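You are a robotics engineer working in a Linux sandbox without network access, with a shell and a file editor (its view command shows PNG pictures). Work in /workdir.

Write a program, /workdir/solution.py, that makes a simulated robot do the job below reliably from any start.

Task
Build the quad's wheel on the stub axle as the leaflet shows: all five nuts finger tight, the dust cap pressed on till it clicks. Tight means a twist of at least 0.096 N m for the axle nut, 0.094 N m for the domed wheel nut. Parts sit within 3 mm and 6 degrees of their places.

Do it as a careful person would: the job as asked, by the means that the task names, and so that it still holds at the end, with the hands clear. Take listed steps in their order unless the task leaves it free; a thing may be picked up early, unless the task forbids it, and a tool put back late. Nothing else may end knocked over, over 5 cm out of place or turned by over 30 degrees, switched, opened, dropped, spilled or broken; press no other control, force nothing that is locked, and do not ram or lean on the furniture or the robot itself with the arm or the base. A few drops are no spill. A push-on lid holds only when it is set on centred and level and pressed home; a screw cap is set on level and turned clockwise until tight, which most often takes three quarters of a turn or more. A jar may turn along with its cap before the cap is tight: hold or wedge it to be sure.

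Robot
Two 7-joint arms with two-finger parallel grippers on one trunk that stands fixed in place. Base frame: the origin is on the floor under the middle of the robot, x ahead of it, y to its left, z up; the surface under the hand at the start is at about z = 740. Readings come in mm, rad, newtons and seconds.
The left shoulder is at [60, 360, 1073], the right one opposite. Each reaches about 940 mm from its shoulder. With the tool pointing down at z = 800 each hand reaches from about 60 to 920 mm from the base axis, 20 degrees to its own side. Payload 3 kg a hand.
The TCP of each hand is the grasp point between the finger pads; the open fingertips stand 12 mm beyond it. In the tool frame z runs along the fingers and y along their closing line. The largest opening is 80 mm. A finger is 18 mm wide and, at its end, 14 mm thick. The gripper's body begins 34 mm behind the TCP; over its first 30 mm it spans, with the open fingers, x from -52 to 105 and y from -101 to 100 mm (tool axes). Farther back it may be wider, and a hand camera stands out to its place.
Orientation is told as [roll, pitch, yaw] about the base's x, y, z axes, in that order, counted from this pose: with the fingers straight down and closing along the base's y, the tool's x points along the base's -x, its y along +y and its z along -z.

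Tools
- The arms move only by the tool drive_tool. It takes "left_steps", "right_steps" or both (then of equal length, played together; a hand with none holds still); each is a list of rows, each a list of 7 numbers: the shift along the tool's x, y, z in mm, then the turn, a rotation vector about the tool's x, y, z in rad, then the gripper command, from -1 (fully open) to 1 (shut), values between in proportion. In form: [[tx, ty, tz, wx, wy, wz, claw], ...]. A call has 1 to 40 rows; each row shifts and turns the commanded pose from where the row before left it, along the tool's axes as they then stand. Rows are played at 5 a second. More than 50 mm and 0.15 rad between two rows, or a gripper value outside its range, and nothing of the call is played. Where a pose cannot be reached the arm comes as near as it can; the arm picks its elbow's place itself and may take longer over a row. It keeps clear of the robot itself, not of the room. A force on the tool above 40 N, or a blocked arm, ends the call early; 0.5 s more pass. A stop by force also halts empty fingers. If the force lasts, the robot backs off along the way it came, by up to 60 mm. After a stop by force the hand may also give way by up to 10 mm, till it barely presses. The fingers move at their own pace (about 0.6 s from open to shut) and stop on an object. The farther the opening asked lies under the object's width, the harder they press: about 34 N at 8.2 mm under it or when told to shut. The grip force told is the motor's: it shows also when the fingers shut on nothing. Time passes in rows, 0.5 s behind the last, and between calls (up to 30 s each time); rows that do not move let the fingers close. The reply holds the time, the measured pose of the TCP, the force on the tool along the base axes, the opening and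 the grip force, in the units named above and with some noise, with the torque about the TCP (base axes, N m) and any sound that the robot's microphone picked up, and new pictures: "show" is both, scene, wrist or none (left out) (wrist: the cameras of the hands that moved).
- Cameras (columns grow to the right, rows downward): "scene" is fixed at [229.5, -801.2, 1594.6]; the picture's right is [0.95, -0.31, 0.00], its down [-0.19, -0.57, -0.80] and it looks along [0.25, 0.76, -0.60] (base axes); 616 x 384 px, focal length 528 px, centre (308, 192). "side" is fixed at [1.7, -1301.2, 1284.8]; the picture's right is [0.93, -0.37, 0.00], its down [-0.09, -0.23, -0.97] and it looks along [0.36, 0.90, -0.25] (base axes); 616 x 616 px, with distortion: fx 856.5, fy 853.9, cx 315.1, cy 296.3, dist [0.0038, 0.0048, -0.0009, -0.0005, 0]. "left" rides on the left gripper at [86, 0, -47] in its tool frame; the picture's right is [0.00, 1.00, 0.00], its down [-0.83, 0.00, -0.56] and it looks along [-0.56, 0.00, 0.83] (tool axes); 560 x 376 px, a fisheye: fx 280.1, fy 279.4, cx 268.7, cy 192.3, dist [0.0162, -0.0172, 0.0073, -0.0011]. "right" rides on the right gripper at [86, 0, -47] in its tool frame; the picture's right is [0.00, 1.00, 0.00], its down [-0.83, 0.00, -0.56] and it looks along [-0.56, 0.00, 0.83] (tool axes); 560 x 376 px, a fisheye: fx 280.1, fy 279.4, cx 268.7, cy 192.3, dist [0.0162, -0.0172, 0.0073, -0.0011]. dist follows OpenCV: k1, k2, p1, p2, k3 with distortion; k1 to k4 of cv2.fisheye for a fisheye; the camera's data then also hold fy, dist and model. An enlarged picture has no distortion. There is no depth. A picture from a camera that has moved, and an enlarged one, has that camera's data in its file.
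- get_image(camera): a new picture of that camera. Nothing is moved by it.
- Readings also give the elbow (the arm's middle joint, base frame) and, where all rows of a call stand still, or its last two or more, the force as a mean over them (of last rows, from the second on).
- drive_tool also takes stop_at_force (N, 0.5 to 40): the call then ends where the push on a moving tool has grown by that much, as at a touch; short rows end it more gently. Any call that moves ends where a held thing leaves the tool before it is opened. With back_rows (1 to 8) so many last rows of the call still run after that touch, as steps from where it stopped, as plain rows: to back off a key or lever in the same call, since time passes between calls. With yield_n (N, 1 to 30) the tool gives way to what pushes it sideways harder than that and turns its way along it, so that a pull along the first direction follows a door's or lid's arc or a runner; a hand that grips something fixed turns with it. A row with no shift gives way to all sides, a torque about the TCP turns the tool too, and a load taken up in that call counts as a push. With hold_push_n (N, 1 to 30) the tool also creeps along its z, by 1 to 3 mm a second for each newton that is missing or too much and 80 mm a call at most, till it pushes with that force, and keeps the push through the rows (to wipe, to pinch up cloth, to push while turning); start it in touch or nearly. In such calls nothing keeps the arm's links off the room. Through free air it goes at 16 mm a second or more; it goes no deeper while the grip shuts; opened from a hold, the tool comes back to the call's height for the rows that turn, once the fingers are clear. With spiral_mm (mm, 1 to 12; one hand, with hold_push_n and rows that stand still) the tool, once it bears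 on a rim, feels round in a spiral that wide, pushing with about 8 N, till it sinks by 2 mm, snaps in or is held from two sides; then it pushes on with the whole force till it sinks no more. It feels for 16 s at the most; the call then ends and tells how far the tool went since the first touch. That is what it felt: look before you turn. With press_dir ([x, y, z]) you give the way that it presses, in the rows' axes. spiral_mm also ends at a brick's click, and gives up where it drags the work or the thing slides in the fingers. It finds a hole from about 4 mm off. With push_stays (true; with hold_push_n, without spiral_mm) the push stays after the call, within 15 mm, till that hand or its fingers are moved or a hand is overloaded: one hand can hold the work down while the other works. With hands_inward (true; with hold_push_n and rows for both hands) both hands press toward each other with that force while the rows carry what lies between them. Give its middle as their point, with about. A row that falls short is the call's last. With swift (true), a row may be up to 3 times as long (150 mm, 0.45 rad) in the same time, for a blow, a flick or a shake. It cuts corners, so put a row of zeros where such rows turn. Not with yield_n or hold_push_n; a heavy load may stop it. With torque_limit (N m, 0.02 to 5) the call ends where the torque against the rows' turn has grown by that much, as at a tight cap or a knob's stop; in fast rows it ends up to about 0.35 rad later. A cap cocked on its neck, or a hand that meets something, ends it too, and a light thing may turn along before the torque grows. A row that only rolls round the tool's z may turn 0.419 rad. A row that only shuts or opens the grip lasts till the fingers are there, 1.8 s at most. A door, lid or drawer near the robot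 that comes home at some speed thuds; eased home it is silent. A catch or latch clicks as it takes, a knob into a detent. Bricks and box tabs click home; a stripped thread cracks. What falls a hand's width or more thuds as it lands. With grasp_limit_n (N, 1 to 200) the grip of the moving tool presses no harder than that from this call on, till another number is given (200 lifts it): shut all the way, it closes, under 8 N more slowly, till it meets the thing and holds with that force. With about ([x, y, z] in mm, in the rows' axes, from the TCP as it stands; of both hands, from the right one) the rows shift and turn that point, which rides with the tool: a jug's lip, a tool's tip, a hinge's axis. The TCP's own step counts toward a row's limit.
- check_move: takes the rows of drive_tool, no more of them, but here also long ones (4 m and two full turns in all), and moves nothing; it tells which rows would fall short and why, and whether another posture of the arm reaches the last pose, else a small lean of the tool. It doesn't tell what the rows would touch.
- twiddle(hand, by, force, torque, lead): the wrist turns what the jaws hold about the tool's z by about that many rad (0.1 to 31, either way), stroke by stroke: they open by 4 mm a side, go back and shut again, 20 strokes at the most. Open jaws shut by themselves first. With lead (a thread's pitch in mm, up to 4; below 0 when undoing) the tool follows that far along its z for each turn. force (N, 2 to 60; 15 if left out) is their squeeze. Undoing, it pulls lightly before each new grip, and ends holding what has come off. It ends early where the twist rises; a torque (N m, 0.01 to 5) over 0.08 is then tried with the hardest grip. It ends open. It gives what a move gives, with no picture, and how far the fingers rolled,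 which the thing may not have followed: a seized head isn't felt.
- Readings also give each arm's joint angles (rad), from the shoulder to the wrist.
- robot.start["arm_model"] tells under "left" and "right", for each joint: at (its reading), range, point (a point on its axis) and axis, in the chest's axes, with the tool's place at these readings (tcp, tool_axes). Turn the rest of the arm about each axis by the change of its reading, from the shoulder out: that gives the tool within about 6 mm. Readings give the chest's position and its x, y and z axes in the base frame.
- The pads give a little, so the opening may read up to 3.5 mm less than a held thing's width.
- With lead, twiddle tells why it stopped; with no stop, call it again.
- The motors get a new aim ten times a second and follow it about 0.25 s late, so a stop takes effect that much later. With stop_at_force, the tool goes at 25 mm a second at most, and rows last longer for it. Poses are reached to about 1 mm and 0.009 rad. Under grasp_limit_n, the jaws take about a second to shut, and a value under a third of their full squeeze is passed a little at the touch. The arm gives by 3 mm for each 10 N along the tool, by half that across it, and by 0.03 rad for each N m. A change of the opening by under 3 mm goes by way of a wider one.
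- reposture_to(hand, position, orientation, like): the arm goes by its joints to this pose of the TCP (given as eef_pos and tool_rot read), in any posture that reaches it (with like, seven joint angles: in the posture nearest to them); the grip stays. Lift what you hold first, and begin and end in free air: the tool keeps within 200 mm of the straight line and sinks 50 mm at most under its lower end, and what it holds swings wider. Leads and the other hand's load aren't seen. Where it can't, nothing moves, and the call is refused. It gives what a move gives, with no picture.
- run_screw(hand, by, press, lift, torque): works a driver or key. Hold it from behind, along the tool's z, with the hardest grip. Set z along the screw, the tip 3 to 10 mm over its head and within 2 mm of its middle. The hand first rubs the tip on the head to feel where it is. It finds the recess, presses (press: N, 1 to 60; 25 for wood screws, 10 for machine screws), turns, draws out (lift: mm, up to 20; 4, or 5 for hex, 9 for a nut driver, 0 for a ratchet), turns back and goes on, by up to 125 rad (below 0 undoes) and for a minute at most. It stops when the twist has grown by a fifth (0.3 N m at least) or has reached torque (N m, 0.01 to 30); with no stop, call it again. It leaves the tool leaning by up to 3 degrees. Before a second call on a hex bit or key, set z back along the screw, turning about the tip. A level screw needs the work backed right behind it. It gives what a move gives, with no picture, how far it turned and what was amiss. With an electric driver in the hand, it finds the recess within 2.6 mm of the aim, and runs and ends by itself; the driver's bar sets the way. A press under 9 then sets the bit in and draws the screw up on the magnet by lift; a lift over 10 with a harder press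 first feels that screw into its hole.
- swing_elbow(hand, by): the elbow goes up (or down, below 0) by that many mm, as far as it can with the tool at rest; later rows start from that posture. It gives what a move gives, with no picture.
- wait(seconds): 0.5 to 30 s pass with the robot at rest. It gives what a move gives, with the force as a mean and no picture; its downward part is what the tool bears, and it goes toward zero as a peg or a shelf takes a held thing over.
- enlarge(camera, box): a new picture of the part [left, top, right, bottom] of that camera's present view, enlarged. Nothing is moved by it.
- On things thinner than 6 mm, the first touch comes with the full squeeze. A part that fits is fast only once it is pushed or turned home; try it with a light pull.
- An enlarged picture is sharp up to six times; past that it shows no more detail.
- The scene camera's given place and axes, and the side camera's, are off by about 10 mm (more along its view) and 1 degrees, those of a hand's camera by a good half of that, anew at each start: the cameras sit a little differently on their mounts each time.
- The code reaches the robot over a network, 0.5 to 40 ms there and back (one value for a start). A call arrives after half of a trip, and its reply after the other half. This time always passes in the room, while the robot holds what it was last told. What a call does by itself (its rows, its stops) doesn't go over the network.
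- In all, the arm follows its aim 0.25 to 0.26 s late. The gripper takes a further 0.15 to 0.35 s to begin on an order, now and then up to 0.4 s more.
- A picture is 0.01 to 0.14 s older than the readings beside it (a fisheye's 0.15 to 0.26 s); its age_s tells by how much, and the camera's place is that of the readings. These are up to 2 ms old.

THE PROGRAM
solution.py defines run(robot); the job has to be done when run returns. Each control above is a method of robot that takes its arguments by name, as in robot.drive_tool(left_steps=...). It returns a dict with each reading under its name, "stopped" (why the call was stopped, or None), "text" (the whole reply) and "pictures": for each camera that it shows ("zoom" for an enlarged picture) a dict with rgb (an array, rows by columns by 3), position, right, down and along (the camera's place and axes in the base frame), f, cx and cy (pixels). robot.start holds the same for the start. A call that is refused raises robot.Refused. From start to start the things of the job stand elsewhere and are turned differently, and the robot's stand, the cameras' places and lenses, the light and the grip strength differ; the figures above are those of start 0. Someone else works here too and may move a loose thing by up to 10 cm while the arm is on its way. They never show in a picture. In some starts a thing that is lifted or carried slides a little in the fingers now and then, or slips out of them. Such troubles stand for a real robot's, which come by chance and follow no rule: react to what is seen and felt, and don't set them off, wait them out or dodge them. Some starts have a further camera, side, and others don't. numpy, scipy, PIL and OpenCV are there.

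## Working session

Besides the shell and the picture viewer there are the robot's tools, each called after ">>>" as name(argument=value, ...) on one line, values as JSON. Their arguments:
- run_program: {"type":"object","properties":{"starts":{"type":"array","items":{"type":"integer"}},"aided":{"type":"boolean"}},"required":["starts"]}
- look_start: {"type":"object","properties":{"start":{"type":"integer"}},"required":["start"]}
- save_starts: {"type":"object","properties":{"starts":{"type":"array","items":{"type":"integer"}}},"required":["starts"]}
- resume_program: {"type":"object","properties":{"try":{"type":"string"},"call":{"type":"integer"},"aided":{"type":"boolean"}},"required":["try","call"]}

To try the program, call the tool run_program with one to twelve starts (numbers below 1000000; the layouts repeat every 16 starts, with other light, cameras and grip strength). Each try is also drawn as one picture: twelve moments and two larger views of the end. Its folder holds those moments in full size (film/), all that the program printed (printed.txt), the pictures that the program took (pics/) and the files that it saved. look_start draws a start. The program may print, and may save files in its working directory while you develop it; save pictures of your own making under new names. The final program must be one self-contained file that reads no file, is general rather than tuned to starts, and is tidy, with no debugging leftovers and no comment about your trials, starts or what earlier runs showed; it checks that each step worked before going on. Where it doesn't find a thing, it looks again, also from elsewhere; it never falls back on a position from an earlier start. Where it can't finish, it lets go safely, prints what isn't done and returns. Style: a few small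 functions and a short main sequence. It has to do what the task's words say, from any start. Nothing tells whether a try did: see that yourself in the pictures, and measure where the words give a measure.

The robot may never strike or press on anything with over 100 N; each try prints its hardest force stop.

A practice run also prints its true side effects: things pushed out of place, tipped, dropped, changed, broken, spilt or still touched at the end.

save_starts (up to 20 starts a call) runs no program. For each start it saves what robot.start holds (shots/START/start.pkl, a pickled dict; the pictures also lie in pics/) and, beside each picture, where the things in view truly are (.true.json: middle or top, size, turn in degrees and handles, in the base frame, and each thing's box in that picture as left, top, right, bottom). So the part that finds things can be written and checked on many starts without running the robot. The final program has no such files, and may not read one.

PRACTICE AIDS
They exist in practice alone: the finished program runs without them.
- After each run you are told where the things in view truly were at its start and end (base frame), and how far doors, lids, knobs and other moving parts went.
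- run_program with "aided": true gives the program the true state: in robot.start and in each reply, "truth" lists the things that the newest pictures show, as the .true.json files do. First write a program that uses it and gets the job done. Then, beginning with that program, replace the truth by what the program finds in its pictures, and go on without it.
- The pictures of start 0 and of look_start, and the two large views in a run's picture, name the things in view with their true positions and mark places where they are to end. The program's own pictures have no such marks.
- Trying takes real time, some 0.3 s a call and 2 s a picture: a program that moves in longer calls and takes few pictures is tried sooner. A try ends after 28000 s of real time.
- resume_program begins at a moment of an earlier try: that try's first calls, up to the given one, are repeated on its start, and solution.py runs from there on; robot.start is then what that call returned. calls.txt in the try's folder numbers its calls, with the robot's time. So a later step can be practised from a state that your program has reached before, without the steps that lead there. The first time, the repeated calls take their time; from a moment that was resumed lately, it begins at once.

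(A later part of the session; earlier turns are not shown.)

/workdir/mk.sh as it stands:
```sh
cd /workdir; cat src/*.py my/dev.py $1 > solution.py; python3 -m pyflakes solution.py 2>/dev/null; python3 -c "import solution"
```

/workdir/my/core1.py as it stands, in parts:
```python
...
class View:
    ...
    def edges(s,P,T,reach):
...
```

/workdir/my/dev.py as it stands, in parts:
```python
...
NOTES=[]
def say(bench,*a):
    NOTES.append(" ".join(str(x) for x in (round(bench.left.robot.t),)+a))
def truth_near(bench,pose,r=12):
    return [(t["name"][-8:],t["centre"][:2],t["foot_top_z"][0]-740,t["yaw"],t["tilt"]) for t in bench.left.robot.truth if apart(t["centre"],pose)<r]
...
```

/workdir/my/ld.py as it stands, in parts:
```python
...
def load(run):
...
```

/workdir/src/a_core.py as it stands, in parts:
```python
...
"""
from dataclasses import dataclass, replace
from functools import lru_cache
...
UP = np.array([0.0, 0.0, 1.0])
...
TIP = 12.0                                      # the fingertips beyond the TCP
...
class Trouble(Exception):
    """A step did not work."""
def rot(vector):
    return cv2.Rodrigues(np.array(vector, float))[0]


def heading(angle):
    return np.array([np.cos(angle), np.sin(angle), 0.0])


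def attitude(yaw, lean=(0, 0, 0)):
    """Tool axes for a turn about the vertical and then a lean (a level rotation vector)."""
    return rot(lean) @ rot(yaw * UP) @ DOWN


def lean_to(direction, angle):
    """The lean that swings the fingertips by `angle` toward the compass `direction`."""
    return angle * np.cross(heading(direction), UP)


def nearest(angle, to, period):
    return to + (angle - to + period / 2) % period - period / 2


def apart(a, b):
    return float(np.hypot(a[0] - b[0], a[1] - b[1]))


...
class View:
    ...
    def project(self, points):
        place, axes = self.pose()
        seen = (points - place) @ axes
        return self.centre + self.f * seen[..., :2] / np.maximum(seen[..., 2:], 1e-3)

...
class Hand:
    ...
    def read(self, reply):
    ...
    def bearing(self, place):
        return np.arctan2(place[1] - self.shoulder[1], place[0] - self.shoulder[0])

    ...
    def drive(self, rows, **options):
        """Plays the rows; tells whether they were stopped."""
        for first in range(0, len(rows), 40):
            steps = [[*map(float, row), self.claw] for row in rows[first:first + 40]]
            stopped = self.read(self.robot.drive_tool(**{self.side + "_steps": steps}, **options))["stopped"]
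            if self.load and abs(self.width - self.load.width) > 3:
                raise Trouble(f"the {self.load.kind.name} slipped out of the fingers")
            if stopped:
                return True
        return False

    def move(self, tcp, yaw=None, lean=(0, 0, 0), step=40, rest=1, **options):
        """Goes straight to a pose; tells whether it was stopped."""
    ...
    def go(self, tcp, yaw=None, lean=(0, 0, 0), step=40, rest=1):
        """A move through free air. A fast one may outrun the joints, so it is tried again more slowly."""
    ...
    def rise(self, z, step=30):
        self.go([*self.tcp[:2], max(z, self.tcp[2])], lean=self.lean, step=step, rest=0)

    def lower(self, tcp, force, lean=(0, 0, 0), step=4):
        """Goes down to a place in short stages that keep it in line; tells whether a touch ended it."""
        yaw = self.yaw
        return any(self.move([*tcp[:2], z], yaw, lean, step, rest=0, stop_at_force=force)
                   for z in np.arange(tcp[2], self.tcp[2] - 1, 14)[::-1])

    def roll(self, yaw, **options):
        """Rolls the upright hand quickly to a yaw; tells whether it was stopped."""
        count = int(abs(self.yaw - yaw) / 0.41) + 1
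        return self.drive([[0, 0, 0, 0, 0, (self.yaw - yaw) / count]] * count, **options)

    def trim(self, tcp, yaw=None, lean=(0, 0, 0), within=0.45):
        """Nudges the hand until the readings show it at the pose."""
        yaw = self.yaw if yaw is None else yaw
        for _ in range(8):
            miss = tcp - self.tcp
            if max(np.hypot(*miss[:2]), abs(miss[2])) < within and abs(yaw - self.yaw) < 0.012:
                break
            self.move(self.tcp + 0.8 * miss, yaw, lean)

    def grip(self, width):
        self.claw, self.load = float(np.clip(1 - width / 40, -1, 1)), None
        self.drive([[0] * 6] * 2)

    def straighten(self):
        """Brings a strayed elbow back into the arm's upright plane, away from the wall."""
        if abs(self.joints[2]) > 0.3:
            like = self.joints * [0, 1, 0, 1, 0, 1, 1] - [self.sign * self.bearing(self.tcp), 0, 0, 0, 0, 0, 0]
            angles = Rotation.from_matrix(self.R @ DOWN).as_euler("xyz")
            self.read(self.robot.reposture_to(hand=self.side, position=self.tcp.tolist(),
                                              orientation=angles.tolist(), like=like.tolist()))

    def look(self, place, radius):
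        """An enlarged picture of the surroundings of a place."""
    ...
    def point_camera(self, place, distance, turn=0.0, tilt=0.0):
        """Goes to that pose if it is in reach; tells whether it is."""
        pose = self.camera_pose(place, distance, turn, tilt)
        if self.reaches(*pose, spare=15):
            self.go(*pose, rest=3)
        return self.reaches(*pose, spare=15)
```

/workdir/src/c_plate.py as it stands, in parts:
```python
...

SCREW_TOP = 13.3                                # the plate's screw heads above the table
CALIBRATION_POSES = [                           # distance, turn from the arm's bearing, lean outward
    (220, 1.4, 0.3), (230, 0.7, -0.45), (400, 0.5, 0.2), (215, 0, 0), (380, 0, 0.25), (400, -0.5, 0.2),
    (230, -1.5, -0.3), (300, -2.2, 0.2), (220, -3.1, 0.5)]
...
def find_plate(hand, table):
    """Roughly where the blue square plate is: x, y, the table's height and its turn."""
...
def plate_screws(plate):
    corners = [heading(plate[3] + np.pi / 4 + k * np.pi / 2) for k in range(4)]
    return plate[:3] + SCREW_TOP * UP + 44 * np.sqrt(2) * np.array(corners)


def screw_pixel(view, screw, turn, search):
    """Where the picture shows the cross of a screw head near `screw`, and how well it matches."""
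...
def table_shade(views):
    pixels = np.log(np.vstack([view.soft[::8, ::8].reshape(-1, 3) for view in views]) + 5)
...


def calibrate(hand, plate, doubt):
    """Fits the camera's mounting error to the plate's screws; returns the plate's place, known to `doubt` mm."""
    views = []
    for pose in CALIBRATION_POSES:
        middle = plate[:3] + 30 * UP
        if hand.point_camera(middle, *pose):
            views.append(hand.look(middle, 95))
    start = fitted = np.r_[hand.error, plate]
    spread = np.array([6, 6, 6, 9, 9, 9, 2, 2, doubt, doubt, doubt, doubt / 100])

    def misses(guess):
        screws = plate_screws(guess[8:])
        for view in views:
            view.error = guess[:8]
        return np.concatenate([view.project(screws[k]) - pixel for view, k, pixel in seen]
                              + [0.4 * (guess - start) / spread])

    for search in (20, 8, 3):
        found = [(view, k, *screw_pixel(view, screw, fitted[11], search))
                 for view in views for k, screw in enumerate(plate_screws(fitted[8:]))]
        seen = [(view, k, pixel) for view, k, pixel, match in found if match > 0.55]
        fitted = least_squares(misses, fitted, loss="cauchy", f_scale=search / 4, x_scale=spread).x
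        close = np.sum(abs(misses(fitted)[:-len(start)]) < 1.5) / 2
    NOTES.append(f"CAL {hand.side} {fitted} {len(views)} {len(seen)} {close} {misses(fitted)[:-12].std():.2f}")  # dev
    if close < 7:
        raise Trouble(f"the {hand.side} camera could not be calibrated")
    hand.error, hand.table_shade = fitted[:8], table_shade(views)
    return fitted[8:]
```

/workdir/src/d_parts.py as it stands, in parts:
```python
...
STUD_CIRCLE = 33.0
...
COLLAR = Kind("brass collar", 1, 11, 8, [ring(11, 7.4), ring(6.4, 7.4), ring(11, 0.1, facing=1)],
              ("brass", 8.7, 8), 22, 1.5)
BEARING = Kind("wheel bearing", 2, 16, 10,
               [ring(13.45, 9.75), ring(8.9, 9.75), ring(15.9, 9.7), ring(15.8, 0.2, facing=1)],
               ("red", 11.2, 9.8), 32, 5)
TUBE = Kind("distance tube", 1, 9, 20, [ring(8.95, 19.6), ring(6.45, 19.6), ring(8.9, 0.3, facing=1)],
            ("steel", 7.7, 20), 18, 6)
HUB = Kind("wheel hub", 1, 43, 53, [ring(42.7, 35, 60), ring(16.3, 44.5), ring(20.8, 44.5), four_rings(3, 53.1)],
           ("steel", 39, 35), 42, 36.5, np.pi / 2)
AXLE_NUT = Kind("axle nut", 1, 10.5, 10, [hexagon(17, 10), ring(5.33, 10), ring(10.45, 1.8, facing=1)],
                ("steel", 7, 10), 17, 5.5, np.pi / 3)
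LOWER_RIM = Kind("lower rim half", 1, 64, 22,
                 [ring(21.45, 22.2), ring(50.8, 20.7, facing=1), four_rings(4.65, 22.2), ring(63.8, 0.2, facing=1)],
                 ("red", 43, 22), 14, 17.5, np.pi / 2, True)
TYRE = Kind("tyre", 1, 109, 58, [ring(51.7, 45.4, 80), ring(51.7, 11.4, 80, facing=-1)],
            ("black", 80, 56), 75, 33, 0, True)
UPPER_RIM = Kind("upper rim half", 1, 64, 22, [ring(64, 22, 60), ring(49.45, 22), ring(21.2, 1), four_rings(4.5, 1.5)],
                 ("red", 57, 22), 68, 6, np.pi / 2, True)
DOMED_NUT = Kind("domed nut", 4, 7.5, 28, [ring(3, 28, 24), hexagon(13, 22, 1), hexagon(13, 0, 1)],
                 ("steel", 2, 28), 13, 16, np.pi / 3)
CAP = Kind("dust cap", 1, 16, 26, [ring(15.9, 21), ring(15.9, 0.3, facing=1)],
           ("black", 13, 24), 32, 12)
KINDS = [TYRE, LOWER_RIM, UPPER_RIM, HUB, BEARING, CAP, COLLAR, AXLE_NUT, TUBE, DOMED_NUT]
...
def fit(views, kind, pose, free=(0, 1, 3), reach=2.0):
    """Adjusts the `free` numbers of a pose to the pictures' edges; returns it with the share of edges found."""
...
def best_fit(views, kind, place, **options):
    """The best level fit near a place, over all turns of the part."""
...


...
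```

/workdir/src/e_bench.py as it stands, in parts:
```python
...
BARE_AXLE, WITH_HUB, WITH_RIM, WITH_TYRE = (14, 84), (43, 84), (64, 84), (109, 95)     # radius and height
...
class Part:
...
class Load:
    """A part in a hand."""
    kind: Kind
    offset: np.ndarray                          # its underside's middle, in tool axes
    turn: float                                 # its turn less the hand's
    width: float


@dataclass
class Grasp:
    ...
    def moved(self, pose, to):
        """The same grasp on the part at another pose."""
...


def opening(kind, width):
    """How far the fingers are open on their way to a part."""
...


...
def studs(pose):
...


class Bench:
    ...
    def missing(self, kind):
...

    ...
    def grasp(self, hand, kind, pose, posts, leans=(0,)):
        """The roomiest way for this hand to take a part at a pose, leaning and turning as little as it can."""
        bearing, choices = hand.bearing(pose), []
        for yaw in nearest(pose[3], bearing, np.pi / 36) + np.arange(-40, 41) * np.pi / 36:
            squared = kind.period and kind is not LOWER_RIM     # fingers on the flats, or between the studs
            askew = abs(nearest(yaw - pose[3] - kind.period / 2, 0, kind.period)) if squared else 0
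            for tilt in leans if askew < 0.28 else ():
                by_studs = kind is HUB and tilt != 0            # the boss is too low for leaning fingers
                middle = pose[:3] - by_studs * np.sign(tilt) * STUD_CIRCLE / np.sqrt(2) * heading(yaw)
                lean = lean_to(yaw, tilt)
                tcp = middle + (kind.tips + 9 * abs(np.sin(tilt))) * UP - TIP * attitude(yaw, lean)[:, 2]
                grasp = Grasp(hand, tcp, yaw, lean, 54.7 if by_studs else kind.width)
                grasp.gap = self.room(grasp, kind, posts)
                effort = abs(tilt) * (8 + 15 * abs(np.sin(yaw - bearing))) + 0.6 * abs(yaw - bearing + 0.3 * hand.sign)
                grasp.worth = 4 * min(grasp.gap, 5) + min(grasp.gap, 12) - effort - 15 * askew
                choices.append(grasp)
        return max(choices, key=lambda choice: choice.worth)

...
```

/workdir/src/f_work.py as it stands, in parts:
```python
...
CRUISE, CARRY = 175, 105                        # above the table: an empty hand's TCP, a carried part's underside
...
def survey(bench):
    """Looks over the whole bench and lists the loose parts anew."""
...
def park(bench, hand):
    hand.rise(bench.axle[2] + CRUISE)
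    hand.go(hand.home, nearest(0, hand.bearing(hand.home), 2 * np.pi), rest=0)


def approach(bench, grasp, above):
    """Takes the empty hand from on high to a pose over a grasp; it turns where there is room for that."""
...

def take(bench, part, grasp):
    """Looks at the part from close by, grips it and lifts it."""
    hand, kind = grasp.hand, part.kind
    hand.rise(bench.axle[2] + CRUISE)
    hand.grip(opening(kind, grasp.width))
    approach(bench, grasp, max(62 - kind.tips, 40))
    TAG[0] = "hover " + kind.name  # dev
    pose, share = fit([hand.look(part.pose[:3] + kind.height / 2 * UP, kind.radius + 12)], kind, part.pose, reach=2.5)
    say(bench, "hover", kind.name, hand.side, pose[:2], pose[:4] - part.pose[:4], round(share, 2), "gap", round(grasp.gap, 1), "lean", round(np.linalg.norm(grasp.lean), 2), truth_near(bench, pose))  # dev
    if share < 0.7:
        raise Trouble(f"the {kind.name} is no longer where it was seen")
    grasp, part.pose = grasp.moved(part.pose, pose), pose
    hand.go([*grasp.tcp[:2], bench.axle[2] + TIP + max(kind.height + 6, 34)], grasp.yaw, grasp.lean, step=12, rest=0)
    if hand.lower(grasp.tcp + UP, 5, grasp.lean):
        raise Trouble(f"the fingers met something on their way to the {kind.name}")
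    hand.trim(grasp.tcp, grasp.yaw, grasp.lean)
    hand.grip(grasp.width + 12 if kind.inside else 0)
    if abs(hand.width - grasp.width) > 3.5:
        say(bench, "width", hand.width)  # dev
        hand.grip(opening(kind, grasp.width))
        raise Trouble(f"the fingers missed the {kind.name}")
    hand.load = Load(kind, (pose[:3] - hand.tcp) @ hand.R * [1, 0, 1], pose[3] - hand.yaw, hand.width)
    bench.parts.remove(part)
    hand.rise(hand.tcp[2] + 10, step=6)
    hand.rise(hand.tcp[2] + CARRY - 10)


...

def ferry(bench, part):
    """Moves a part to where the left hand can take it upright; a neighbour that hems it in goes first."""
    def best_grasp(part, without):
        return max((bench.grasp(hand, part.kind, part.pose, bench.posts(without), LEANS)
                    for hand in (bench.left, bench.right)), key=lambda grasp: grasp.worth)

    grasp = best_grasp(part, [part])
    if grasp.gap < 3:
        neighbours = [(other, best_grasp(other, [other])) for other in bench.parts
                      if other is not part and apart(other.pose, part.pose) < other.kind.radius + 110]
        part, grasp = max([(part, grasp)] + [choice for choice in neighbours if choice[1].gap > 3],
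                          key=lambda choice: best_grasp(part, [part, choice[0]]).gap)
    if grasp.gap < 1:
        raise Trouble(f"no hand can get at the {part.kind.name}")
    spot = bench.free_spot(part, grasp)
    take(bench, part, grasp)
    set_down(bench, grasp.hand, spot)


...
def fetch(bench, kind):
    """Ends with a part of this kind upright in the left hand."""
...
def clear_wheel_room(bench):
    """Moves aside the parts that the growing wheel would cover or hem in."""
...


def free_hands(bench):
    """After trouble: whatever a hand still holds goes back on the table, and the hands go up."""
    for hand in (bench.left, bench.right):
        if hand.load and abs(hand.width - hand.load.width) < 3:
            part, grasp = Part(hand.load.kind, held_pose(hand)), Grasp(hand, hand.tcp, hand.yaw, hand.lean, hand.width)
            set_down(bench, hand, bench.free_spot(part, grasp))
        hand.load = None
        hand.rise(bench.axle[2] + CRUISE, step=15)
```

```bash
cd /workdir; cp -r src src_022; python3 - <<'E'
import re
def sub(f,a,b):
    s=open(f).read(); assert s.count(a)==1,(f,a,s.count(a)); open(f,'w').write(s.replace(a,b))
A='src/a_core.py'
sub(A,'''        return any(self.move([*tcp[:2], z], yaw, lean, step, rest=0, stop_at_force=force)
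''','''        return any(self.move([*(self.tcp[:2] + tcp[:2]) / 2, z], yaw, lean, step, rest=0, stop_at_force=force)
''')
sub(A,"self.move(self.tcp + 0.8 * miss, yaw, lean)","self.move(self.tcp + 0.65 * miss, yaw, lean)")
sub(A,"if abs(self.joints[2]) > 0.3:","if abs(self.joints[2]) > 0.25:")
sub(A,'''            self.read(self.robot.reposture_to(hand=self.side, position=self.tcp.tolist(),
                                              orientation=angles.tolist(), like=like.tolist()))
''','''            with suppress(self.robot.Refused):
                self.read(self.robot.reposture_to(hand=self.side, position=self.tcp.tolist(),
                                                  orientation=angles.tolist(), like=like.tolist()))
''')
sub(A,"from dataclasses","from contextlib import suppress\nfrom dataclasses")
sub(A,'''            self.go(*pose, rest=3)
''','''            self.straighten()
            self.go(*pose, rest=3)
''')
C='src/c_plate.py'
s=open(C).read(); i=s.index("def calibrate(")
s=s[:i]+'''def look_at_plate(hand, plate):
    """Pictures of the plate from many sides."""
    middle = plate[:3] + 30 * UP
    views = [hand.look(middle, 95) for pose in CALIBRATION_POSES if hand.point_camera(middle, *pose)]
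    hand.table_shade = table_shade(views)
    return views


def calibrate(hand, views, plate, free=()):
    """Fits the camera's mounting error and the plate's `free` numbers to its screws; returns the plate's place."""
    start, free = np.r_[hand.error, plate], [*range(8), *(8 + i for i in free)]
    spread, fitted = np.array([6, 6, 6, 9, 9, 9, 2, 2, 10, 10, 10, 0.1])[free], start.copy()

    def misses(change):
        fitted[free] = start[free] + change * spread
        screws = plate_screws(fitted[8:])
        for view in views:
            view.error = fitted[:8]
        return np.concatenate([view.project(screws[k]) - pixel for view, k, pixel in seen] + [0.4 * change])

    change, seen = np.zeros(len(free)), []
    for search in (20, 8, 3):
        found = [(view, k, *screw_pixel(view, screw, fitted[11], search))
                 for view in views for k, screw in enumerate(plate_screws(fitted[8:]))]
        seen = [(view, k, pixel) for view, k, pixel, match in found if match > 0.55]
        change = least_squares(misses, change, loss="cauchy", f_scale=search / 4).x
    close = np.sum(abs(misses(change)[:-len(free)]) < 1.5) / 2
    NOTES.append(f"CAL {hand.side} {fitted} {len(views)} {len(seen)} {close} {misses(change)[:-12].std():.2f}")  # dev
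    if close < 7:
        raise Trouble(f"the {hand.side} camera could not be calibrated")
    hand.error = fitted[:8]
    return fitted[8:]


def feel_table(hand, plate):
    """The table's height, from a touch on the axle's tip."""
    tip = plate[:3] + (AXLE_TIP + TIP) * UP
    hand.grip(0)
    hand.go(tip + 70 * UP, hand.bearing(tip))
    hand.go(tip + 7 * UP, step=20)
    if not hand.lower(tip - 7 * UP, 3, step=0.7):
        raise Trouble("the axle was not felt where it was seen")
    height = hand.tcp[2] - TIP - AXLE_TIP
    NOTES.append(f"TOUCH {height:.2f} {hand.force}")  # dev
    hand.rise(tip[2] + 80)
    return height


def locate_plate(hand):
    """The plate's place and turn; the hand's camera is calibrated on the way."""
    plate = find_plate(hand, TABLE)
    views = look_at_plate(hand, plate)
    plate = calibrate(hand, views, plate, free=(0, 1, 2, 3))
    plate[2] = feel_table(hand, plate)
    return calibrate(hand, views, plate, free=(0, 1, 3))

'''
s=s.replace("SCREW_TOP = 13.3                                # the plate's screw heads above the table\n",
"TABLE = 740.0                                   # the table's height, roughly\nSCREW_TOP, AXLE_TIP = 13.3, 84.0                # above the table: the plate's screw heads, the axle's tip\n")
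open(C,'w').write(s)
E_='src/e_bench.py'
sub(E_,'''    turn: float                                 # its turn less the hand's
    width: float
''','''    turn: float                                 # its turn less the hand's
    width: float
    origin: np.ndarray                          # its pose before it was taken
    yaw: float                                  # the hand's yaw there
''')
sub(E_,'''                middle = pose[:3] - by_studs * np.sign(tilt) * STUD_CIRCLE / np.sqrt(2) * heading(yaw)
                lean = lean_to(yaw, tilt)
                tcp = middle + (kind.tips + 9 * abs(np.sin(tilt))) * UP - TIP * attitude(yaw, lean)[:, 2]
''','''                ahead = np.clip(11 * tilt, -5, 5) - by_studs * np.sign(tilt) * STUD_CIRCLE / np.sqrt(2)
                low = min(kind.tips, max(3, kind.height - (14 if kind.inside else 8))) if tilt else kind.tips
                tips, lean = pose[:3] + ahead * heading(yaw) + (low + 9 * abs(np.sin(tilt))) * UP, lean_to(yaw, tilt)
                tcp = tips - TIP * attitude(yaw, lean)[:, 2]
''')
E
python3 - <<'E'
s=open('/workdir/src/f_work.py').read()
i=s.index("def take("); j=s.index("def ferry(")
s=s[:i]+'''def close_on(kind, pose, grasp):
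    """Lowers the open hand from just over a part and grips it."""
    hand = grasp.hand
    if hand.lower(grasp.tcp + UP, 5, grasp.lean):
        raise Trouble(f"the fingers met something on their way to the {kind.name}")
    hand.trim(grasp.tcp, grasp.yaw, grasp.lean)
    hand.grip(grasp.width + 12 if kind.inside else 0)
    if abs(hand.width - grasp.width) > 3.5:
        NOTES.append(f"width {hand.width}")  # dev
        hand.grip(opening(kind, grasp.width))
        raise Trouble(f"the fingers missed the {kind.name}")
    hand.load = Load(kind, (pose[:3] - hand.tcp) @ hand.R * [1, 0, 1], pose[3] - hand.yaw, hand.width, pose, hand.yaw)


def take(bench, part, grasp):
    """Looks at the part from close by, grips it and lifts it."""
    hand, kind = grasp.hand, part.kind
    hand.rise(bench.axle[2] + CRUISE)
    hand.grip(opening(kind, grasp.width))
    approach(bench, grasp, max(62 - kind.tips, 40))
    TAG[0] = "hover " + kind.name  # dev
    pose, share = fit([hand.look(part.pose[:3] + kind.height / 2 * UP, kind.radius + 12)], kind, part.pose, reach=2.5)
    say(bench, "hover", kind.name, hand.side, pose[:2], pose[:2] - part.pose[:2], round(share, 2), "gap", round(grasp.gap, 1), "lean", round(np.linalg.norm(grasp.lean), 2), truth_near(bench, pose))  # dev
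    if share < 0.7:
        raise Trouble(f"the {kind.name} is no longer where it was seen")
    grasp = grasp.moved(part.pose, pose)
    hand.go([*grasp.tcp[:2], bench.axle[2] + TIP + max(kind.height + 6, 34)], grasp.yaw, grasp.lean, step=12, rest=0)
    close_on(kind, pose, grasp)
    bench.parts.remove(part)
    hand.rise(hand.tcp[2] + 10, step=6)
    hand.rise(hand.tcp[2] + CARRY - 10)


def held_pose(hand):
    return np.r_[hand.tcp + hand.R @ hand.load.offset, hand.yaw + hand.load.turn, 0, 0]


def carry(bench, hand, place, yaw, lean=(0, 0, 0)):
    """Brings the held part on high over a place; returns the TCP that puts its underside at that place."""
    tcp = place - attitude(yaw, lean) @ hand.load.offset
    over = np.r_[tcp[:2], tcp[2] - place[2] + bench.axle[2] + CARRY]
    hand.rise(over[2] - 2)
    hand.go(over, hand.yaw + hand.bearing(tcp) - hand.bearing(hand.tcp), lean, step=30, rest=0)
    hand.go(over, yaw, lean, rest=2)
    return tcp


def release(hand):
    hand.grip(opening(hand.load.kind, hand.load.width + 1))


def set_down(bench, hand, pose):
    """Puts the held part on the table at a pose."""
    turn = pose[3] - held_pose(hand)[3]
    lean = rot(turn * UP) @ hand.lean
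    tcp = carry(bench, hand, pose[:3], hand.yaw + turn, lean)
    hand.go(tcp + 18 * UP, lean=lean, step=20)
    hand.lower(tcp - 5 * UP, 4, lean, step=2)
    bench.parts.append(Part(hand.load.kind, np.r_[held_pose(hand)[:2], pose[2], held_pose(hand)[3:]]))
    release(hand)
    hand.rise(hand.tcp[2] + 30, step=12)


'''+s[j:]
i=s.index("def free_hands(")
s=s[:i]+'''def free_hands(bench):
    """After trouble: what a hand still holds goes back to its place and the hands go up. Tells whether one did."""
    put_back = False
    for hand in (bench.left, bench.right):
        if hand.load and hand.load.origin[2] < bench.axle[2] + 15:
            with suppress(Trouble):
                if not hand.move(hand.tcp + 12 * UP, lean=hand.lean, step=3, stop_at_force=12):
                    set_down(bench, hand, hand.load.origin)
                    put_back = True
        if hand.load:
            release(hand)
        hand.rise(bench.axle[2] + CRUISE, step=15)
    return put_back
'''
s=s.replace('''    hand.go(hand.home, nearest(0, hand.bearing(hand.home), 2 * np.pi), rest=0)
''','''    hand.go(hand.home, nearest(0, hand.bearing(hand.home), 2 * np.pi), rest=0)
    hand.straighten()
''')
open('/workdir/src/f_work.py','w').write(s)
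def sub(f,a,b):
    s=open(f).read(); assert s.count(a)==1,(f,a,s.count(a)); open(f,'w').write(s.replace(a,b))
sub('/workdir/src/f_work.py',", hand.width, pose, hand.yaw)",", hand.width, pose)")
sub('/workdir/src/e_bench.py',"    yaw: float                                  # the hand's yaw there\n","")
sub('/workdir/src/a_core.py','''                raise Trouble(f"the {self.load.kind.name} slipped out of the fingers")
''','''                name, self.load = self.load.kind.name, None
                raise Trouble(f"the {name} slipped out of the fingers")
''')
E
cat > src/g_build.py <<'E'

# ---------------------------------------------------------------- building the wheel

ENTRY = 89                                      # a part's underside just over the axle's tip
STROKE = 5 * np.pi / 3                          # five flats of a nut: nearly all that the wrist can roll
TIGHT = 0.24                                    # N m; well over what is asked, for the readings are noisy
HUB_TOP = replace(HUB, edges=HUB.edges[1:])     # what still shows of the hub under the rims
ASIDE = [radius * heading(2.4 * k) for k, radius in enumerate(0.45 * np.sqrt(np.arange(22)))]


@dataclass
class Step:
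    """A part to be fitted. Heights are above the table."""
    kind: Kind
    seat: float                                 # its underside when it is home
    depth: float                                # its underside when the hand has taken it as far as it can
    lowest: float = 0                           # how low the fingertips may go there
    stud: int = None
    wheel: tuple = None                         # what stands on the plate afterwards


STEPS = [Step(COLLAR, 20, 42), Step(BEARING, 28, 42), Step(TUBE, 38, 38), Step(HUB, 28, 28, wheel=WITH_HUB),
         Step(BEARING, 58, 68.5, 74.2), Step(AXLE_NUT, 68.5, 78, 74.2), Step(LOWER_RIM, 43, 61, wheel=WITH_RIM),
         Step(TYRE, 36, 36, wheel=WITH_TYRE), Step(UPPER_RIM, 65, 65),
         *(Step(DOMED_NUT, 68, 75, 88, stud) for stud in (0, 2, 1, 3)), Step(CAP, 69, 69)]
NUTS = (AXLE_NUT, DOMED_NUT)


def target(bench, step):
    """Where on the table's plane the step's part belongs."""
    if bench.hub is None or step.kind is AXLE_NUT:
        return bench.axle
    return np.r_[(bench.hub if step.stud is None else studs(bench.hub)[step.stud])[:2], bench.axle[2]]


def easy_yaw(hand, place):
    """A yaw near the present one that leaves the wrist room to turn either way."""
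    return np.clip(hand.yaw - hand.bearing(hand.tcp), -2.4, 0.9) + hand.bearing(place)


def look_at_wheel(bench, place, radius, turn):
    """Two pictures of a place on the wheel, from either side."""
    hand, views = bench.left, []
    hand.rise(bench.axle[2] + 135, step=15)
    yaw = easy_yaw(hand, bench.axle) + turn
    for side in (-1, 1):
        hand.go(bench.axle + 150 * UP + attitude(yaw) @ [-25, 55 * side, 0], yaw, rest=3)
        views.append(hand.look(place, radius))
    return views


def track_hub(bench, views):
    """Notes the hub's pose, for it has play and turns freely; tells whether the pictures show it."""
    pose, share = best_fit(views, HUB_TOP, bench.axle + 28 * UP, free=(0, 1, 2, 3))
    say(bench, "  hub", pose[:3] - bench.axle, round(np.degrees(pose[3])), round(share, 2))  # dev
    if share > 0.5:
        bench.hub = np.r_[pose[:3], nearest(pose[3], bench.hub[3], np.pi / 2), 0, 0]
    return share > 0.5


def find_on_wheel(bench, step):
    """The pose of the step's part on the wheel: on its seat or, by a second look from elsewhere, caught higher up."""
    kind = step.kind
    for turn, top in ((0, step.seat), (-0.8, AXLE_TIP)):
        middle, half = (step.seat + top + kind.height) / 2, min(kind.radius, 63) + 12 + (top - step.seat) / 2
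        TAG[0] = "wheel " + kind.name  # dev
        views = look_at_wheel(bench, bench.axle + middle * UP, half if bench.hub is None else max(half, 55), turn)
        if bench.hub is None or track_hub(bench, views):
            pose, share = max((best_fit(views, kind, target(bench, step) + z * UP, free=(0, 1, 2, 3))
                               for z in np.arange(step.seat, top + 1, 3)), key=lambda found: found[1])
            say(bench, "inspect", kind.name, pose[:3] - target(bench, step) - step.seat * UP, round(share, 2), truth_near(bench, pose, 5)[-2:])  # dev
            if share > 0.52 and apart(pose, target(bench, step)) < 3:
                return pose
    raise Trouble(f"the {kind.name} is not to be seen on the wheel")


def is_home(bench, step, pose):
    return abs(pose[2] - bench.axle[2] - step.seat) < 2.5


def work_yaw(bench, step, turn):
    """The hand's yaw on the wheel, for a part that is turned by `turn` in the hand."""
    hand, place = bench.left, target(bench, step)
    if step.kind in NUTS:
        return hand.bearing(place) + 1.85
    if bench.hub is None:
        return easy_yaw(hand, place)
    return nearest(bench.hub[3] - (turn if step.kind.period else np.pi / 4), easy_yaw(hand, place), np.pi / 2)


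def bring(bench, step):
    """Fetches the step's part and holds it just over its place."""
    hand, kind = bench.left, step.kind
    fetch(bench, kind)
    tcp = carry(bench, hand, target(bench, step) + ENTRY * UP, work_yaw(bench, step, hand.load.turn))
    held = held_pose(hand)
    TAG[0] = "held " + kind.name  # dev
    pose, share = fit([hand.look(held[:3] + kind.height / 2 * UP, min(kind.radius, 70) + 12)], kind, held)
    say(bench, "held", kind.name, (pose[:3] - held[:3]) @ hand.R, round(pose[3] - held[3], 2), round(share, 2), "w", hand.width, held[:3] - [0, 0, 740], truth_held(bench, kind, held))  # dev
    if share < 0.55 or apart(pose, held) > 2.2:
        raise Trouble(f"the {kind.name} has slid in the fingers")
    hand.go(tcp, step=10)


def take_on_wheel(bench, step, pose):
    """Grips a part where it is caught on the wheel."""
    hand, kind = bench.left, step.kind
    tips = max(pose[2] + kind.tips, bench.axle[2] + step.lowest + 0.5)
    yaw = work_yaw(bench, step, 0)
    if kind.period:
        yaw = nearest(pose[3] + kind.period / 2, yaw - kind.period / 2, kind.period)
    hand.grip(kind.width + 6.5 if kind in NUTS else opening(kind, kind.width))
    hand.go([*pose[:2], bench.axle[2] + 125 + TIP], yaw)
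    close_on(kind, pose, Grasp(hand, np.r_[pose[:2], tips + TIP], yaw, np.zeros(3), kind.width))


def sink(bench, step):
    """Lowers the held part to its depth. Where it catches on an edge, it is lifted and tried a little aside."""
    hand = bench.left
    end = target(bench, step) + step.depth * UP - attitude(hand.yaw) @ hand.load.offset
    aim, edge, tries = end, np.inf, 0
    while hand.lower(aim - UP, 3.5, step=1) and hand.tcp[2] > end[2] + 2.2:
        say(bench, "  peck", hand.tcp - end, hand.force)  # dev
        if hand.tcp[2] < edge - 2.5:
            end, edge, tries = aim, hand.tcp[2], 0
        if tries == len(ASIDE):
            raise Trouble(f"the {step.kind.name} did not go down")
        aim, tries = end + ASIDE[tries], tries + 1
        hand.move([*aim[:2], hand.tcp[2] + 2], rest=0)
    say(bench, "sunk", held_pose(hand)[:3] - target(bench, step) - step.depth * UP, hand.force)  # dev


def let_go(bench, step):
    """Releases the part; the hub, and the bearing in it, are first centred on the axle."""
    hand = bench.left
    if step.kind in (HUB, BEARING) and bench.hub is not None:
        hand.trim(np.r_[(bench.axle - hand.R @ hand.load.offset)[:2], hand.tcp[2]], within=0.4)
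    hand.grip(10.5) if step.kind is LOWER_RIM else release(hand)


def catch_thread(bench, step):
    """Turns the held nut on its thread till a light pull shows that it has caught."""
    hand, first = bench.left, bench.left.yaw
    for _ in range(3):
        sink(bench, step)
        hand.roll(first - STROKE, hold_push_n=3, torque_limit=0.1)
        say(bench, "first", round(held_pose(hand)[2] - bench.axle[2], 1), round(hand.yaw - first, 2), hand.force, CALLS[-1][-1][:100])  # dev
        if hand.move(hand.tcp + 4 * UP, step=1, stop_at_force=3):
            return
        hand.roll(first)
    raise Trouble(f"the {step.kind.name} did not catch its thread")


def regrip(hand, kind, tcp, yaw, squeeze, within):
    hand.grip(kind.width + 6.5)
    hand.roll(yaw)
    hand.trim(tcp, yaw, within=within)
    hand.grip(kind.width - squeeze)
    if abs(hand.width - kind.width) > 3:
        NOTES.append(f"width {hand.width}")  # dev
        hand.grip(kind.width + 6.5)
        raise Trouble(f"the fingers missed the {kind.name}")


def tighten(hand, kind):
    """Turns on in small steps till the wrist feels the twist of a tight nut; tells whether it came."""
    T = []  # dev
    for _ in range(24):
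        hand.drive([[0, 0, 0, 0, 0, 0.03], [0] * 6])
        T.append(hand.twist)  # dev
        if hand.twist > TIGHT or hand.width < kind.width - 1.8:
            break
    NOTES.append(f"   twists {T} w {hand.width} z {hand.tcp[2] - 752:.1f} F {hand.force}")  # dev
    return hand.twist > TIGHT


def run_down(bench, step):
    """Turns a started nut down in strokes with a light grip, and then tight with a hard one."""
    hand, kind, place = bench.left, step.kind, target(bench, step)
    first, tips = work_yaw(bench, step, 0), hand.tcp[2] - TIP - bench.axle[2]
    for _ in range(14):
        tips = max(tips - 1.4, step.lowest + 0.7)
        tcp = place + (tips + TIP) * UP
        regrip(hand, kind, tcp, first, 3, 0.9)
        stopped = hand.roll(first - STROKE, torque_limit=0.07)
        say(bench, "  stroke", hand.tcp - tcp, round(tips, 1), round(hand.yaw - first, 2), hand.width, hand.twist, hand.force, CALLS[-1][-1][:50])  # dev
        if stopped:
            regrip(hand, kind, tcp - 0.7 * UP, nearest(hand.yaw, first - 2, np.pi / 3), kind.width, 0.45)
            if tighten(hand, kind):
                return hand.grip(kind.width + 6.5)
    hand.grip(kind.width + 6.5)
    raise Trouble(f"the {kind.name} did not come tight")


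def press_home(bench, step):
    """Presses on the cap with shut fingers till it has clicked."""
    hand, top = bench.left, target(bench, step) + (step.seat + CAP.height + TIP) * UP
    hand.rise(top[2] + 12, step=12)
    hand.grip(0)
    for force in (22, 32):
        hand.go(top + 7 * UP, step=15)
        hand.move(top - 16 * UP, step=1.2, stop_at_force=force)
        say(bench, "press", hand.tcp - top, hand.force, CALLS[-1][-1][:60], hand.heard)  # dev
        hand.rise(top[2] + 20, step=12)
        if "snap" in hand.heard or "click" in hand.heard:
            return hand.grip(45)
    raise Trouble("the dust cap did not click")


def fit_part(bench, step, again):
    """Fits one part. After trouble it may be on the wheel already, where it fell or was left."""
    hand, kind = bench.left, step.kind
    pose = find_on_wheel(bench, step) if again and bench.missing(kind) else None
    if pose is None or kind in NUTS or not is_home(bench, step, pose):
        bring(bench, step) if pose is None else take_on_wheel(bench, step, pose)
        hand.heard = ""
        if kind in NUTS:
            catch_thread(bench, step)
            run_down(bench, step)
        else:
            sink(bench, step)
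            let_go(bench, step)
    if kind is CAP:
        press_home(bench, step)
    if not is_home(bench, step, find_on_wheel(bench, step)):
        raise Trouble(f"the {kind.name} is caught above its seat")


def attempt(bench, action):
    """Carries out an action; after trouble it frees the hands, takes stock and tries again."""
    for tries in range(TRIES):
        try:
            return action(tries > 0)
        except Trouble as trouble:
            say(bench, "TROUBLE", trouble, CALLS[-1][-1][:150], bench.left.tcp)  # dev
            if tries == TRIES - 1:
                raise
            if not free_hands(bench):
                survey(bench)


TRIES = 5


def prepare(robot):
    """Calibrates both wrist cameras on the plate and takes stock of the bench."""
    left, right = Hand(robot, "left"), Hand(robot, "right")
    right.go(right.home, 0)
    TAG[0] = "cal"  # dev
    bench = Bench(left, right, locate_plate(left))
    park(bench, left)
    TAG[0] = "calR"  # dev
    calibrate(right, look_at_plate(right, bench.plate), bench.plate)
    park(bench, right)
    while bench.surveys < 2 and any(bench.missing(kind) for kind in KINDS):
        survey(bench)
    return bench


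def build(bench, steps):
    for step in steps:
        if step.kind is HUB:
            attempt(bench, lambda again: clear_wheel_room(bench))
            bench.hub = np.r_[bench.axle, 0, 0, 0]
        attempt(bench, lambda again: fit_part(bench, step, again))
        bench.due[step.kind] -= 1
        bench.wheel = step.wheel or bench.wheel


def run(robot):
    bench = prepare(robot)
    try:
        build(bench, STEPS)
    except Trouble as trouble:
        print(f"Stopped: {trouble}. Not fitted:", ", ".join(f"{n} {kind.name}" for kind, n in bench.due.items() if n))
        free_hands(bench)
    park(bench, bench.left)
E
cat >> my/dev.py <<'E'
def truth_held(bench,kind,pose):
    return [(t["centre"][:2],t["foot_top_z"][0]-740,t["tilt"]) for t in bench.left.robot.truth if apart(t["centre"],pose)<12 and t["foot_top_z"][0]>820]
E
sh mk.sh
```

```text
(no output)
```

```bash
cd /workdir; cat > my/sub.py <<'E'
def sub(f,a,b):
    f='/workdir/src/'+f if '/' not in f else f
    s=open(f).read(); assert s.count(a)==1,(f,a,s.count(a)); open(f,'w').write(s.replace(a,b))
E
python3 - <<'E'
import sys; sys.path.insert(0,'my')
from sub import sub
sub('f_work.py',"hand.grip(opening(hand.load.kind, hand.load.width + 1))","hand.grip(max(10.5, opening(hand.load.kind, hand.load.width + 1)))      # never so narrow as to clamp the axle")
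sub('g_build.py','''    hand.grip(10.5) if step.kind is LOWER_RIM else release(hand)''','''    release(hand)''')
sub('g_build.py',"hand.roll(first - STROKE, hold_push_n=3, torque_limit=0.1)","hand.roll(work_yaw(bench, step, 0) - STROKE, hold_push_n=3, torque_limit=0.1)")
E
sh mk.sh
```

```text
(no output)
```

>>> run_program(starts=[2,3,8,13], aided=true)

```text
start 2: the program crashed; ended at 50 s after 29 calls; force stops 0; side effects: none; picture: runs/023_start2/film.png
truly, at the start (base frame, mm): brass collar middle [766.0, 240.0, 744.0], turned -161.0 degrees; distance tube middle [461.0, 354.0, 750.0], turned 11.0 degrees; wheel bearing middle [508.0, 245.0, 745.0], turned 177.0 degrees; wheel bearing middle [472.0, 191.0, 745.0], turned 24.0 degrees; wheel hub middle [517.0, -77.0, 766.0], turned -96.0 degrees; red rim half middle [732.0, 60.0, 751.0], turned -86.0 degrees; red rim half middle [573.0, 62.0, 751.0], turned -87.0 degrees; knobbly tyre middle [671.0, 468.0, 769.0], turned 97.0 degrees; axle nut middle [543.0, 176.0, 745.0], turned -15.0 degrees; domed wheel nut middle [553.0, 214.0, 754.0], turned 86.0 degrees; domed wheel nut middle [442.0, 104.0, 754.0], turned -175.0 degrees; domed wheel nut middle [751.0, 177.0, 754.0], turned 9.0 degrees; domed wheel nut middle [660.0, -61.0, 754.0], turned 43.0 degrees; black dust cap middle [760.0, -98.0, 753.0], turned 128.0 degrees; brass brush holder middle [461.0, -162.0, 747.0], turned -10.0 degrees; brass brush holder middle [521.0, -162.0, 747.0], turned 5.0 degrees
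truly, at the end (base frame, mm): brass collar middle [766.0, 240.0, 744.0], turned -161.0 degrees; distance tube middle [461.0, 354.0, 750.0], turned 11.0 degrees; wheel bearing middle [508.0, 245.0, 745.0], turned 177.0 degrees; wheel bearing middle [472.0, 191.0, 745.0], turned 24.0 degrees; wheel hub middle [517.0, -77.0, 766.0], turned -96.0 degrees; red rim half middle [732.0, 60.0, 751.0], turned -86.0 degrees; red rim half middle [573.0, 62.0, 751.0], turned -87.0 degrees; knobbly tyre middle [671.0, 468.0, 769.0], turned 97.0 degrees; axle nut middle [543.0, 176.0, 745.0], turned -15.0 degrees; domed wheel nut middle [553.0, 214.0, 754.0], turned 86.0 degrees; domed wheel nut middle [442.0, 104.0, 754.0], turned -175.0 degrees; domed wheel nut middle [751.0, 177.0, 754.0], turned 9.0 degrees; domed wheel nut middle [660.0, -61.0, 754.0], turned 43.0 degrees; black dust cap middle [760.0, -98.0, 753.0], turned 128.0 degrees; motor bearing middle [458.0, -397.0, 745.0], turned -90.0 degrees; motor bearing middle [458.0, -332.0, 745.0], turned -90.0 degrees
t 49.9
Traceback (most recent call last):
  File "solution.py", line 1174, in run
    try: _run(robot)
         ~~~~^^^^^^^
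  File "solution.py", line 1133, in run
    bench = prepare(robot)
  File "solution.py", line 1113, in prepare
    park(bench, left)
    ~~~~^^^^^^^^^^^^^
  File "solution.py", line 720, in park
    hand.go(hand.home, nearest(0, hand.bearing(hand.home), 2 * np.pi), rest=0)
    ~~~~~~~^^^^^^^^^^^^^^^^^^^^^^^^^^^^^^^^^^^^^^^^^^^^^^^^^^^^^^^^^^^^^^^^^^^
  File "solution.py", line 154, in go
    raise Trouble(f"the {self.side} arm was stopped on its way")
<run_path>.Trouble: the left arm was stopped on its way

start 3: the program crashed; ended at 52 s after 29 calls; force stops 0; side effects: none; picture: runs/023_start3/film.png
truly, at the start (base frame, mm): brass collar middle [536.0, 207.0, 744.0], turned 136.0 degrees; distance tube middle [527.0, 268.0, 750.0], turned 161.0 degrees; wheel bearing middle [513.0, 410.0, 745.0], turned -174.0 degrees; wheel bearing middle [578.0, -157.0, 745.0], turned -164.0 degrees; wheel hub middle [803.0, -133.0, 766.0], turned 176.0 degrees; red rim half middle [826.0, 77.0, 751.0], turned -100.0 degrees; red rim half middle [659.0, -37.0, 751.0], turned -96.0 degrees; knobbly tyre middle [736.0, 382.0, 769.0], turned 157.0 degrees; axle nut middle [569.0, 396.0, 745.0], turned 100.0 degrees; domed wheel nut middle [495.0, 42.0, 754.0], turned 151.0 degrees; domed wheel nut middle [511.0, 125.0, 754.0], turned -87.0 degrees; domed wheel nut middle [577.0, 150.0, 754.0], turned -106.0 degrees; domed wheel nut middle [707.0, -154.0, 754.0], turned -157.0 degrees; black dust cap middle [702.0, 77.0, 753.0], turned 89.0 degrees; copper-wound armature middle [748.0, -237.0, 809.0], turned -90.0 degrees; brass brush holder middle [571.0, -266.0, 747.0], turned -20.0 degrees
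truly, at the end (base frame, mm): brass collar middle [536.0, 207.0, 744.0], turned 136.0 degrees; distance tube middle [527.0, 268.0, 750.0], turned 161.0 degrees; wheel bearing middle [513.0, 410.0, 745.0], turned -174.0 degrees; wheel bearing middle [578.0, -157.0, 745.0], turned -164.0 degrees; wheel hub middle [803.0, -133.0, 766.0], turned 176.0 degrees; red rim half middle [826.0, 77.0, 751.0], turned -100.0 degrees; red rim half middle [659.0, -37.0, 751.0], turned -96.0 degrees; knobbly tyre middle [736.0, 382.0, 769.0], turned 157.0 degrees; axle nut middle [569.0, 396.0, 745.0], turned 100.0 degrees; domed wheel nut middle [495.0, 42.0, 754.0], turned 151.0 degrees; domed wheel nut middle [511.0, 125.0, 754.0], turned -87.0 degrees; domed wheel nut middle [577.0, 150.0, 754.0], turned -106.0 degrees; domed wheel nut middle [707.0, -154.0, 754.0], turned -157.0 degrees; black dust cap middle [702.0, 77.0, 753.0], turned 89.0 degrees; motor bearing middle [508.0, -382.0, 745.0], turned -90.0 degrees; motor bearing middle [508.0, -447.0, 745.0], turned -90.0 degrees
t 51.8
Traceback (most recent call last):
  File "solution.py", line 1174, in run
    try: _run(robot)
         ~~~~^^^^^^^
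  File "solution.py", line 1133, in run
    bench = prepare(robot)
  File "solution.py", line 1113, in prepare
    park(bench, left)
    ~~~~^^^^^^^^^^^^^
  File "solution.py", line 720, in park
    hand.go(hand.home, nearest(0, hand.bearing(hand.home), 2 * np.pi), rest=0)
    ~~~~~~~^^^^^^^^^^^^^^^^^^^^^^^^^^^^^^^^^^^^^^^^^^^^^^^^^^^^^^^^^^^^^^^^^^^
  File "solution.py", line 154, in go
    raise Trouble(f"the {self.side} arm was stopped on its way")
<run_path>.Trouble: the left arm was stopped on its way

start 8: the program crashed; ended at 45 s after 25 calls; force stops 1, the hardest at 40 N; side effects: none; picture: runs/023_start8/film.png
truly, at the start (base frame, mm): brass collar middle [632.0, -51.0, 744.0], turned -155.0 degrees; distance tube middle [891.0, 300.0, 750.0], turned 119.0 degrees; wheel bearing middle [899.0, 176.0, 745.0], turned -129.0 degrees; wheel bearing middle [686.0, -104.0, 745.0], turned -117.0 degrees; wheel hub middle [818.0, -66.0, 766.0], turned -11.0 degrees; red rim half middle [843.0, 65.0, 751.0], turned -90.0 degrees; red rim half middle [685.0, 49.0, 751.0], turned -86.0 degrees; knobbly tyre middle [698.0, 463.0, 769.0], turned 67.0 degrees; axle nut middle [662.0, 184.0, 745.0], turned 22.0 degrees; domed wheel nut middle [541.0, 33.0, 754.0], turned -133.0 degrees; domed wheel nut middle [673.0, -42.0, 754.0], turned -169.0 degrees; domed wheel nut middle [558.0, 116.0, 754.0], turned 167.0 degrees; domed wheel nut middle [618.0, 170.0, 754.0], turned 2.0 degrees; black dust cap middle [606.0, 226.0, 753.0], turned 109.0 degrees; copper-wound armature middle [798.0, -187.0, 809.0], turned -90.0 degrees; brass brush holder middle [621.0, -162.0, 747.0], turned 5.0 degrees
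truly, at the end (base frame, mm): brass collar middle [632.0, -51.0, 744.0], turned -155.0 degrees; distance tube middle [891.0, 300.0, 750.0], turned 119.0 degrees; wheel bearing middle [899.0, 176.0, 745.0], turned -129.0 degrees; wheel bearing middle [686.0, -104.0, 745.0], turned -117.0 degrees; wheel hub middle [818.0, -66.0, 766.0], turned -11.0 degrees; red rim half middle [843.0, 65.0, 751.0], turned -90.0 degrees; red rim half middle [685.0, 49.0, 751.0], turned -86.0 degrees; knobbly tyre middle [698.0, 463.0, 769.0], turned 67.0 degrees; axle nut middle [662.0, 184.0, 745.0], turned 22.0 degrees; domed wheel nut middle [541.0, 33.0, 754.0], turned -133.0 degrees; domed wheel nut middle [673.0, -42.0, 754.0], turned -169.0 degrees; domed wheel nut middle [558.0, 116.0, 754.0], turned 167.0 degrees; domed wheel nut middle [618.0, 170.0, 754.0], turned 2.0 degrees; black dust cap middle [606.0, 226.0, 753.0], turned 109.0 degrees; motor bearing middle [558.0, -397.0, 745.0], turned -90.0 degrees; motor bearing middle [558.0, -332.0, 745.0], turned -90.0 degrees
t 45.0
Traceback (most recent call last):
  File "solution.py", line 1174, in run
    try: _run(robot)
         ~~~~^^^^^^^
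  File "solution.py", line 1133, in run
    bench = prepare(robot)
  File "solution.py", line 1113, in prepare
    park(bench, left)
    ~~~~^^^^^^^^^^^^^
  File "solution.py", line 720, in park
    hand.go(hand.home, nearest(0, hand.bearing(hand.home), 2 * np.pi), rest=0)
    ~~~~~~~^^^^^^^^^^^^^^^^^^^^^^^^^^^^^^^^^^^^^^^^^^^^^^^^^^^^^^^^^^^^^^^^^^^
  File "solution.py", line 154, in go
    raise Trouble(f"the {self.side} arm was stopped on its way")
<run_path>.Trouble: the left arm was stopped on its way

start 13: the program crashed; ended at 51 s after 29 calls; force stops 1, the hardest at 40 N; side effects: none; picture: runs/023_start13/film.png
truly, at the start (base frame, mm): brass collar middle [665.0, 320.0, 744.0], turned -78.0 degrees; distance tube middle [660.0, 109.0, 750.0], turned -112.0 degrees; wheel bearing middle [671.0, -2.0, 745.0], turned -137.0 degrees; wheel bearing middle [598.0, -53.0, 745.0], turned -172.0 degrees; wheel hub middle [747.0, -125.0, 766.0], turned -85.0 degrees; red rim half middle [788.0, 7.0, 751.0], turned -95.0 degrees; red rim half middle [794.0, 209.0, 751.0], turned 102.0 degrees; knobbly tyre middle [699.0, 465.0, 769.0], turned 0.0 degrees; axle nut middle [624.0, 323.0, 745.0], turned 94.0 degrees; domed wheel nut middle [643.0, 61.0, 754.0], turned -176.0 degrees; domed wheel nut middle [608.0, 96.0, 754.0], turned 51.0 degrees; domed wheel nut middle [650.0, -172.0, 754.0], turned -70.0 degrees; domed wheel nut middle [547.0, 139.0, 754.0], turned 74.0 degrees; black dust cap middle [532.0, 85.0, 753.0], turned 114.0 degrees; brass brush holder middle [511.0, -211.0, 747.0], turned -10.0 degrees; brass brush holder middle [571.0, -212.0, 747.0], turned 5.0 degrees
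truly, at the end (base frame, mm): brass collar middle [665.0, 320.0, 744.0], turned -78.0 degrees; distance tube middle [660.0, 109.0, 750.0], turned -112.0 degrees; wheel bearing middle [671.0, -2.0, 745.0], turned -137.0 degrees; wheel bearing middle [598.0, -53.0, 745.0], turned -172.0 degrees; wheel hub middle [747.0, -125.0, 766.0], turned -85.0 degrees; red rim half middle [788.0, 7.0, 751.0], turned -95.0 degrees; red rim half middle [794.0, 209.0, 751.0], turned 102.0 degrees; knobbly tyre middle [699.0, 465.0, 769.0], turned 0.0 degrees; axle nut middle [624.0, 323.0, 745.0], turned 94.0 degrees; domed wheel nut middle [643.0, 61.0, 754.0], turned -176.0 degrees; domed wheel nut middle [608.0, 96.0, 754.0], turned 51.0 degrees; domed wheel nut middle [650.0, -172.0, 754.0], turned -70.0 degrees; domed wheel nut middle [547.0, 139.0, 754.0], turned 74.0 degrees; black dust cap middle [532.0, 85.0, 753.0], turned 114.0 degrees; motor bearing middle [508.0, -382.0, 745.0], turned -90.0 degrees; motor bearing middle [508.0, -447.0, 745.0], turned -90.0 degrees
t 51.1
Traceback (most recent call last):
  File "solution.py", line 1174, in run
    try: _run(robot)
         ~~~~^^^^^^^
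  File "solution.py", line 1133, in run
    bench = prepare(robot)
  File "solution.py", line 1113, in prepare
    park(bench, left)
    ~~~~^^^^^^^^^^^^^
  File "solution.py", line 720, in park
    hand.go(hand.home, nearest(0, hand.bearing(hand.home), 2 * np.pi), rest=0)
    ~~~~~~~^^^^^^^^^^^^^^^^^^^^^^^^^^^^^^^^^^^^^^^^^^^^^^^^^^^^^^^^^^^^^^^^^^^
  File "solution.py", line 154, in go
    raise Trouble(f"the {self.side} arm was stopped on its way")
<run_path>.Trouble: the left arm was stopped on its way
```

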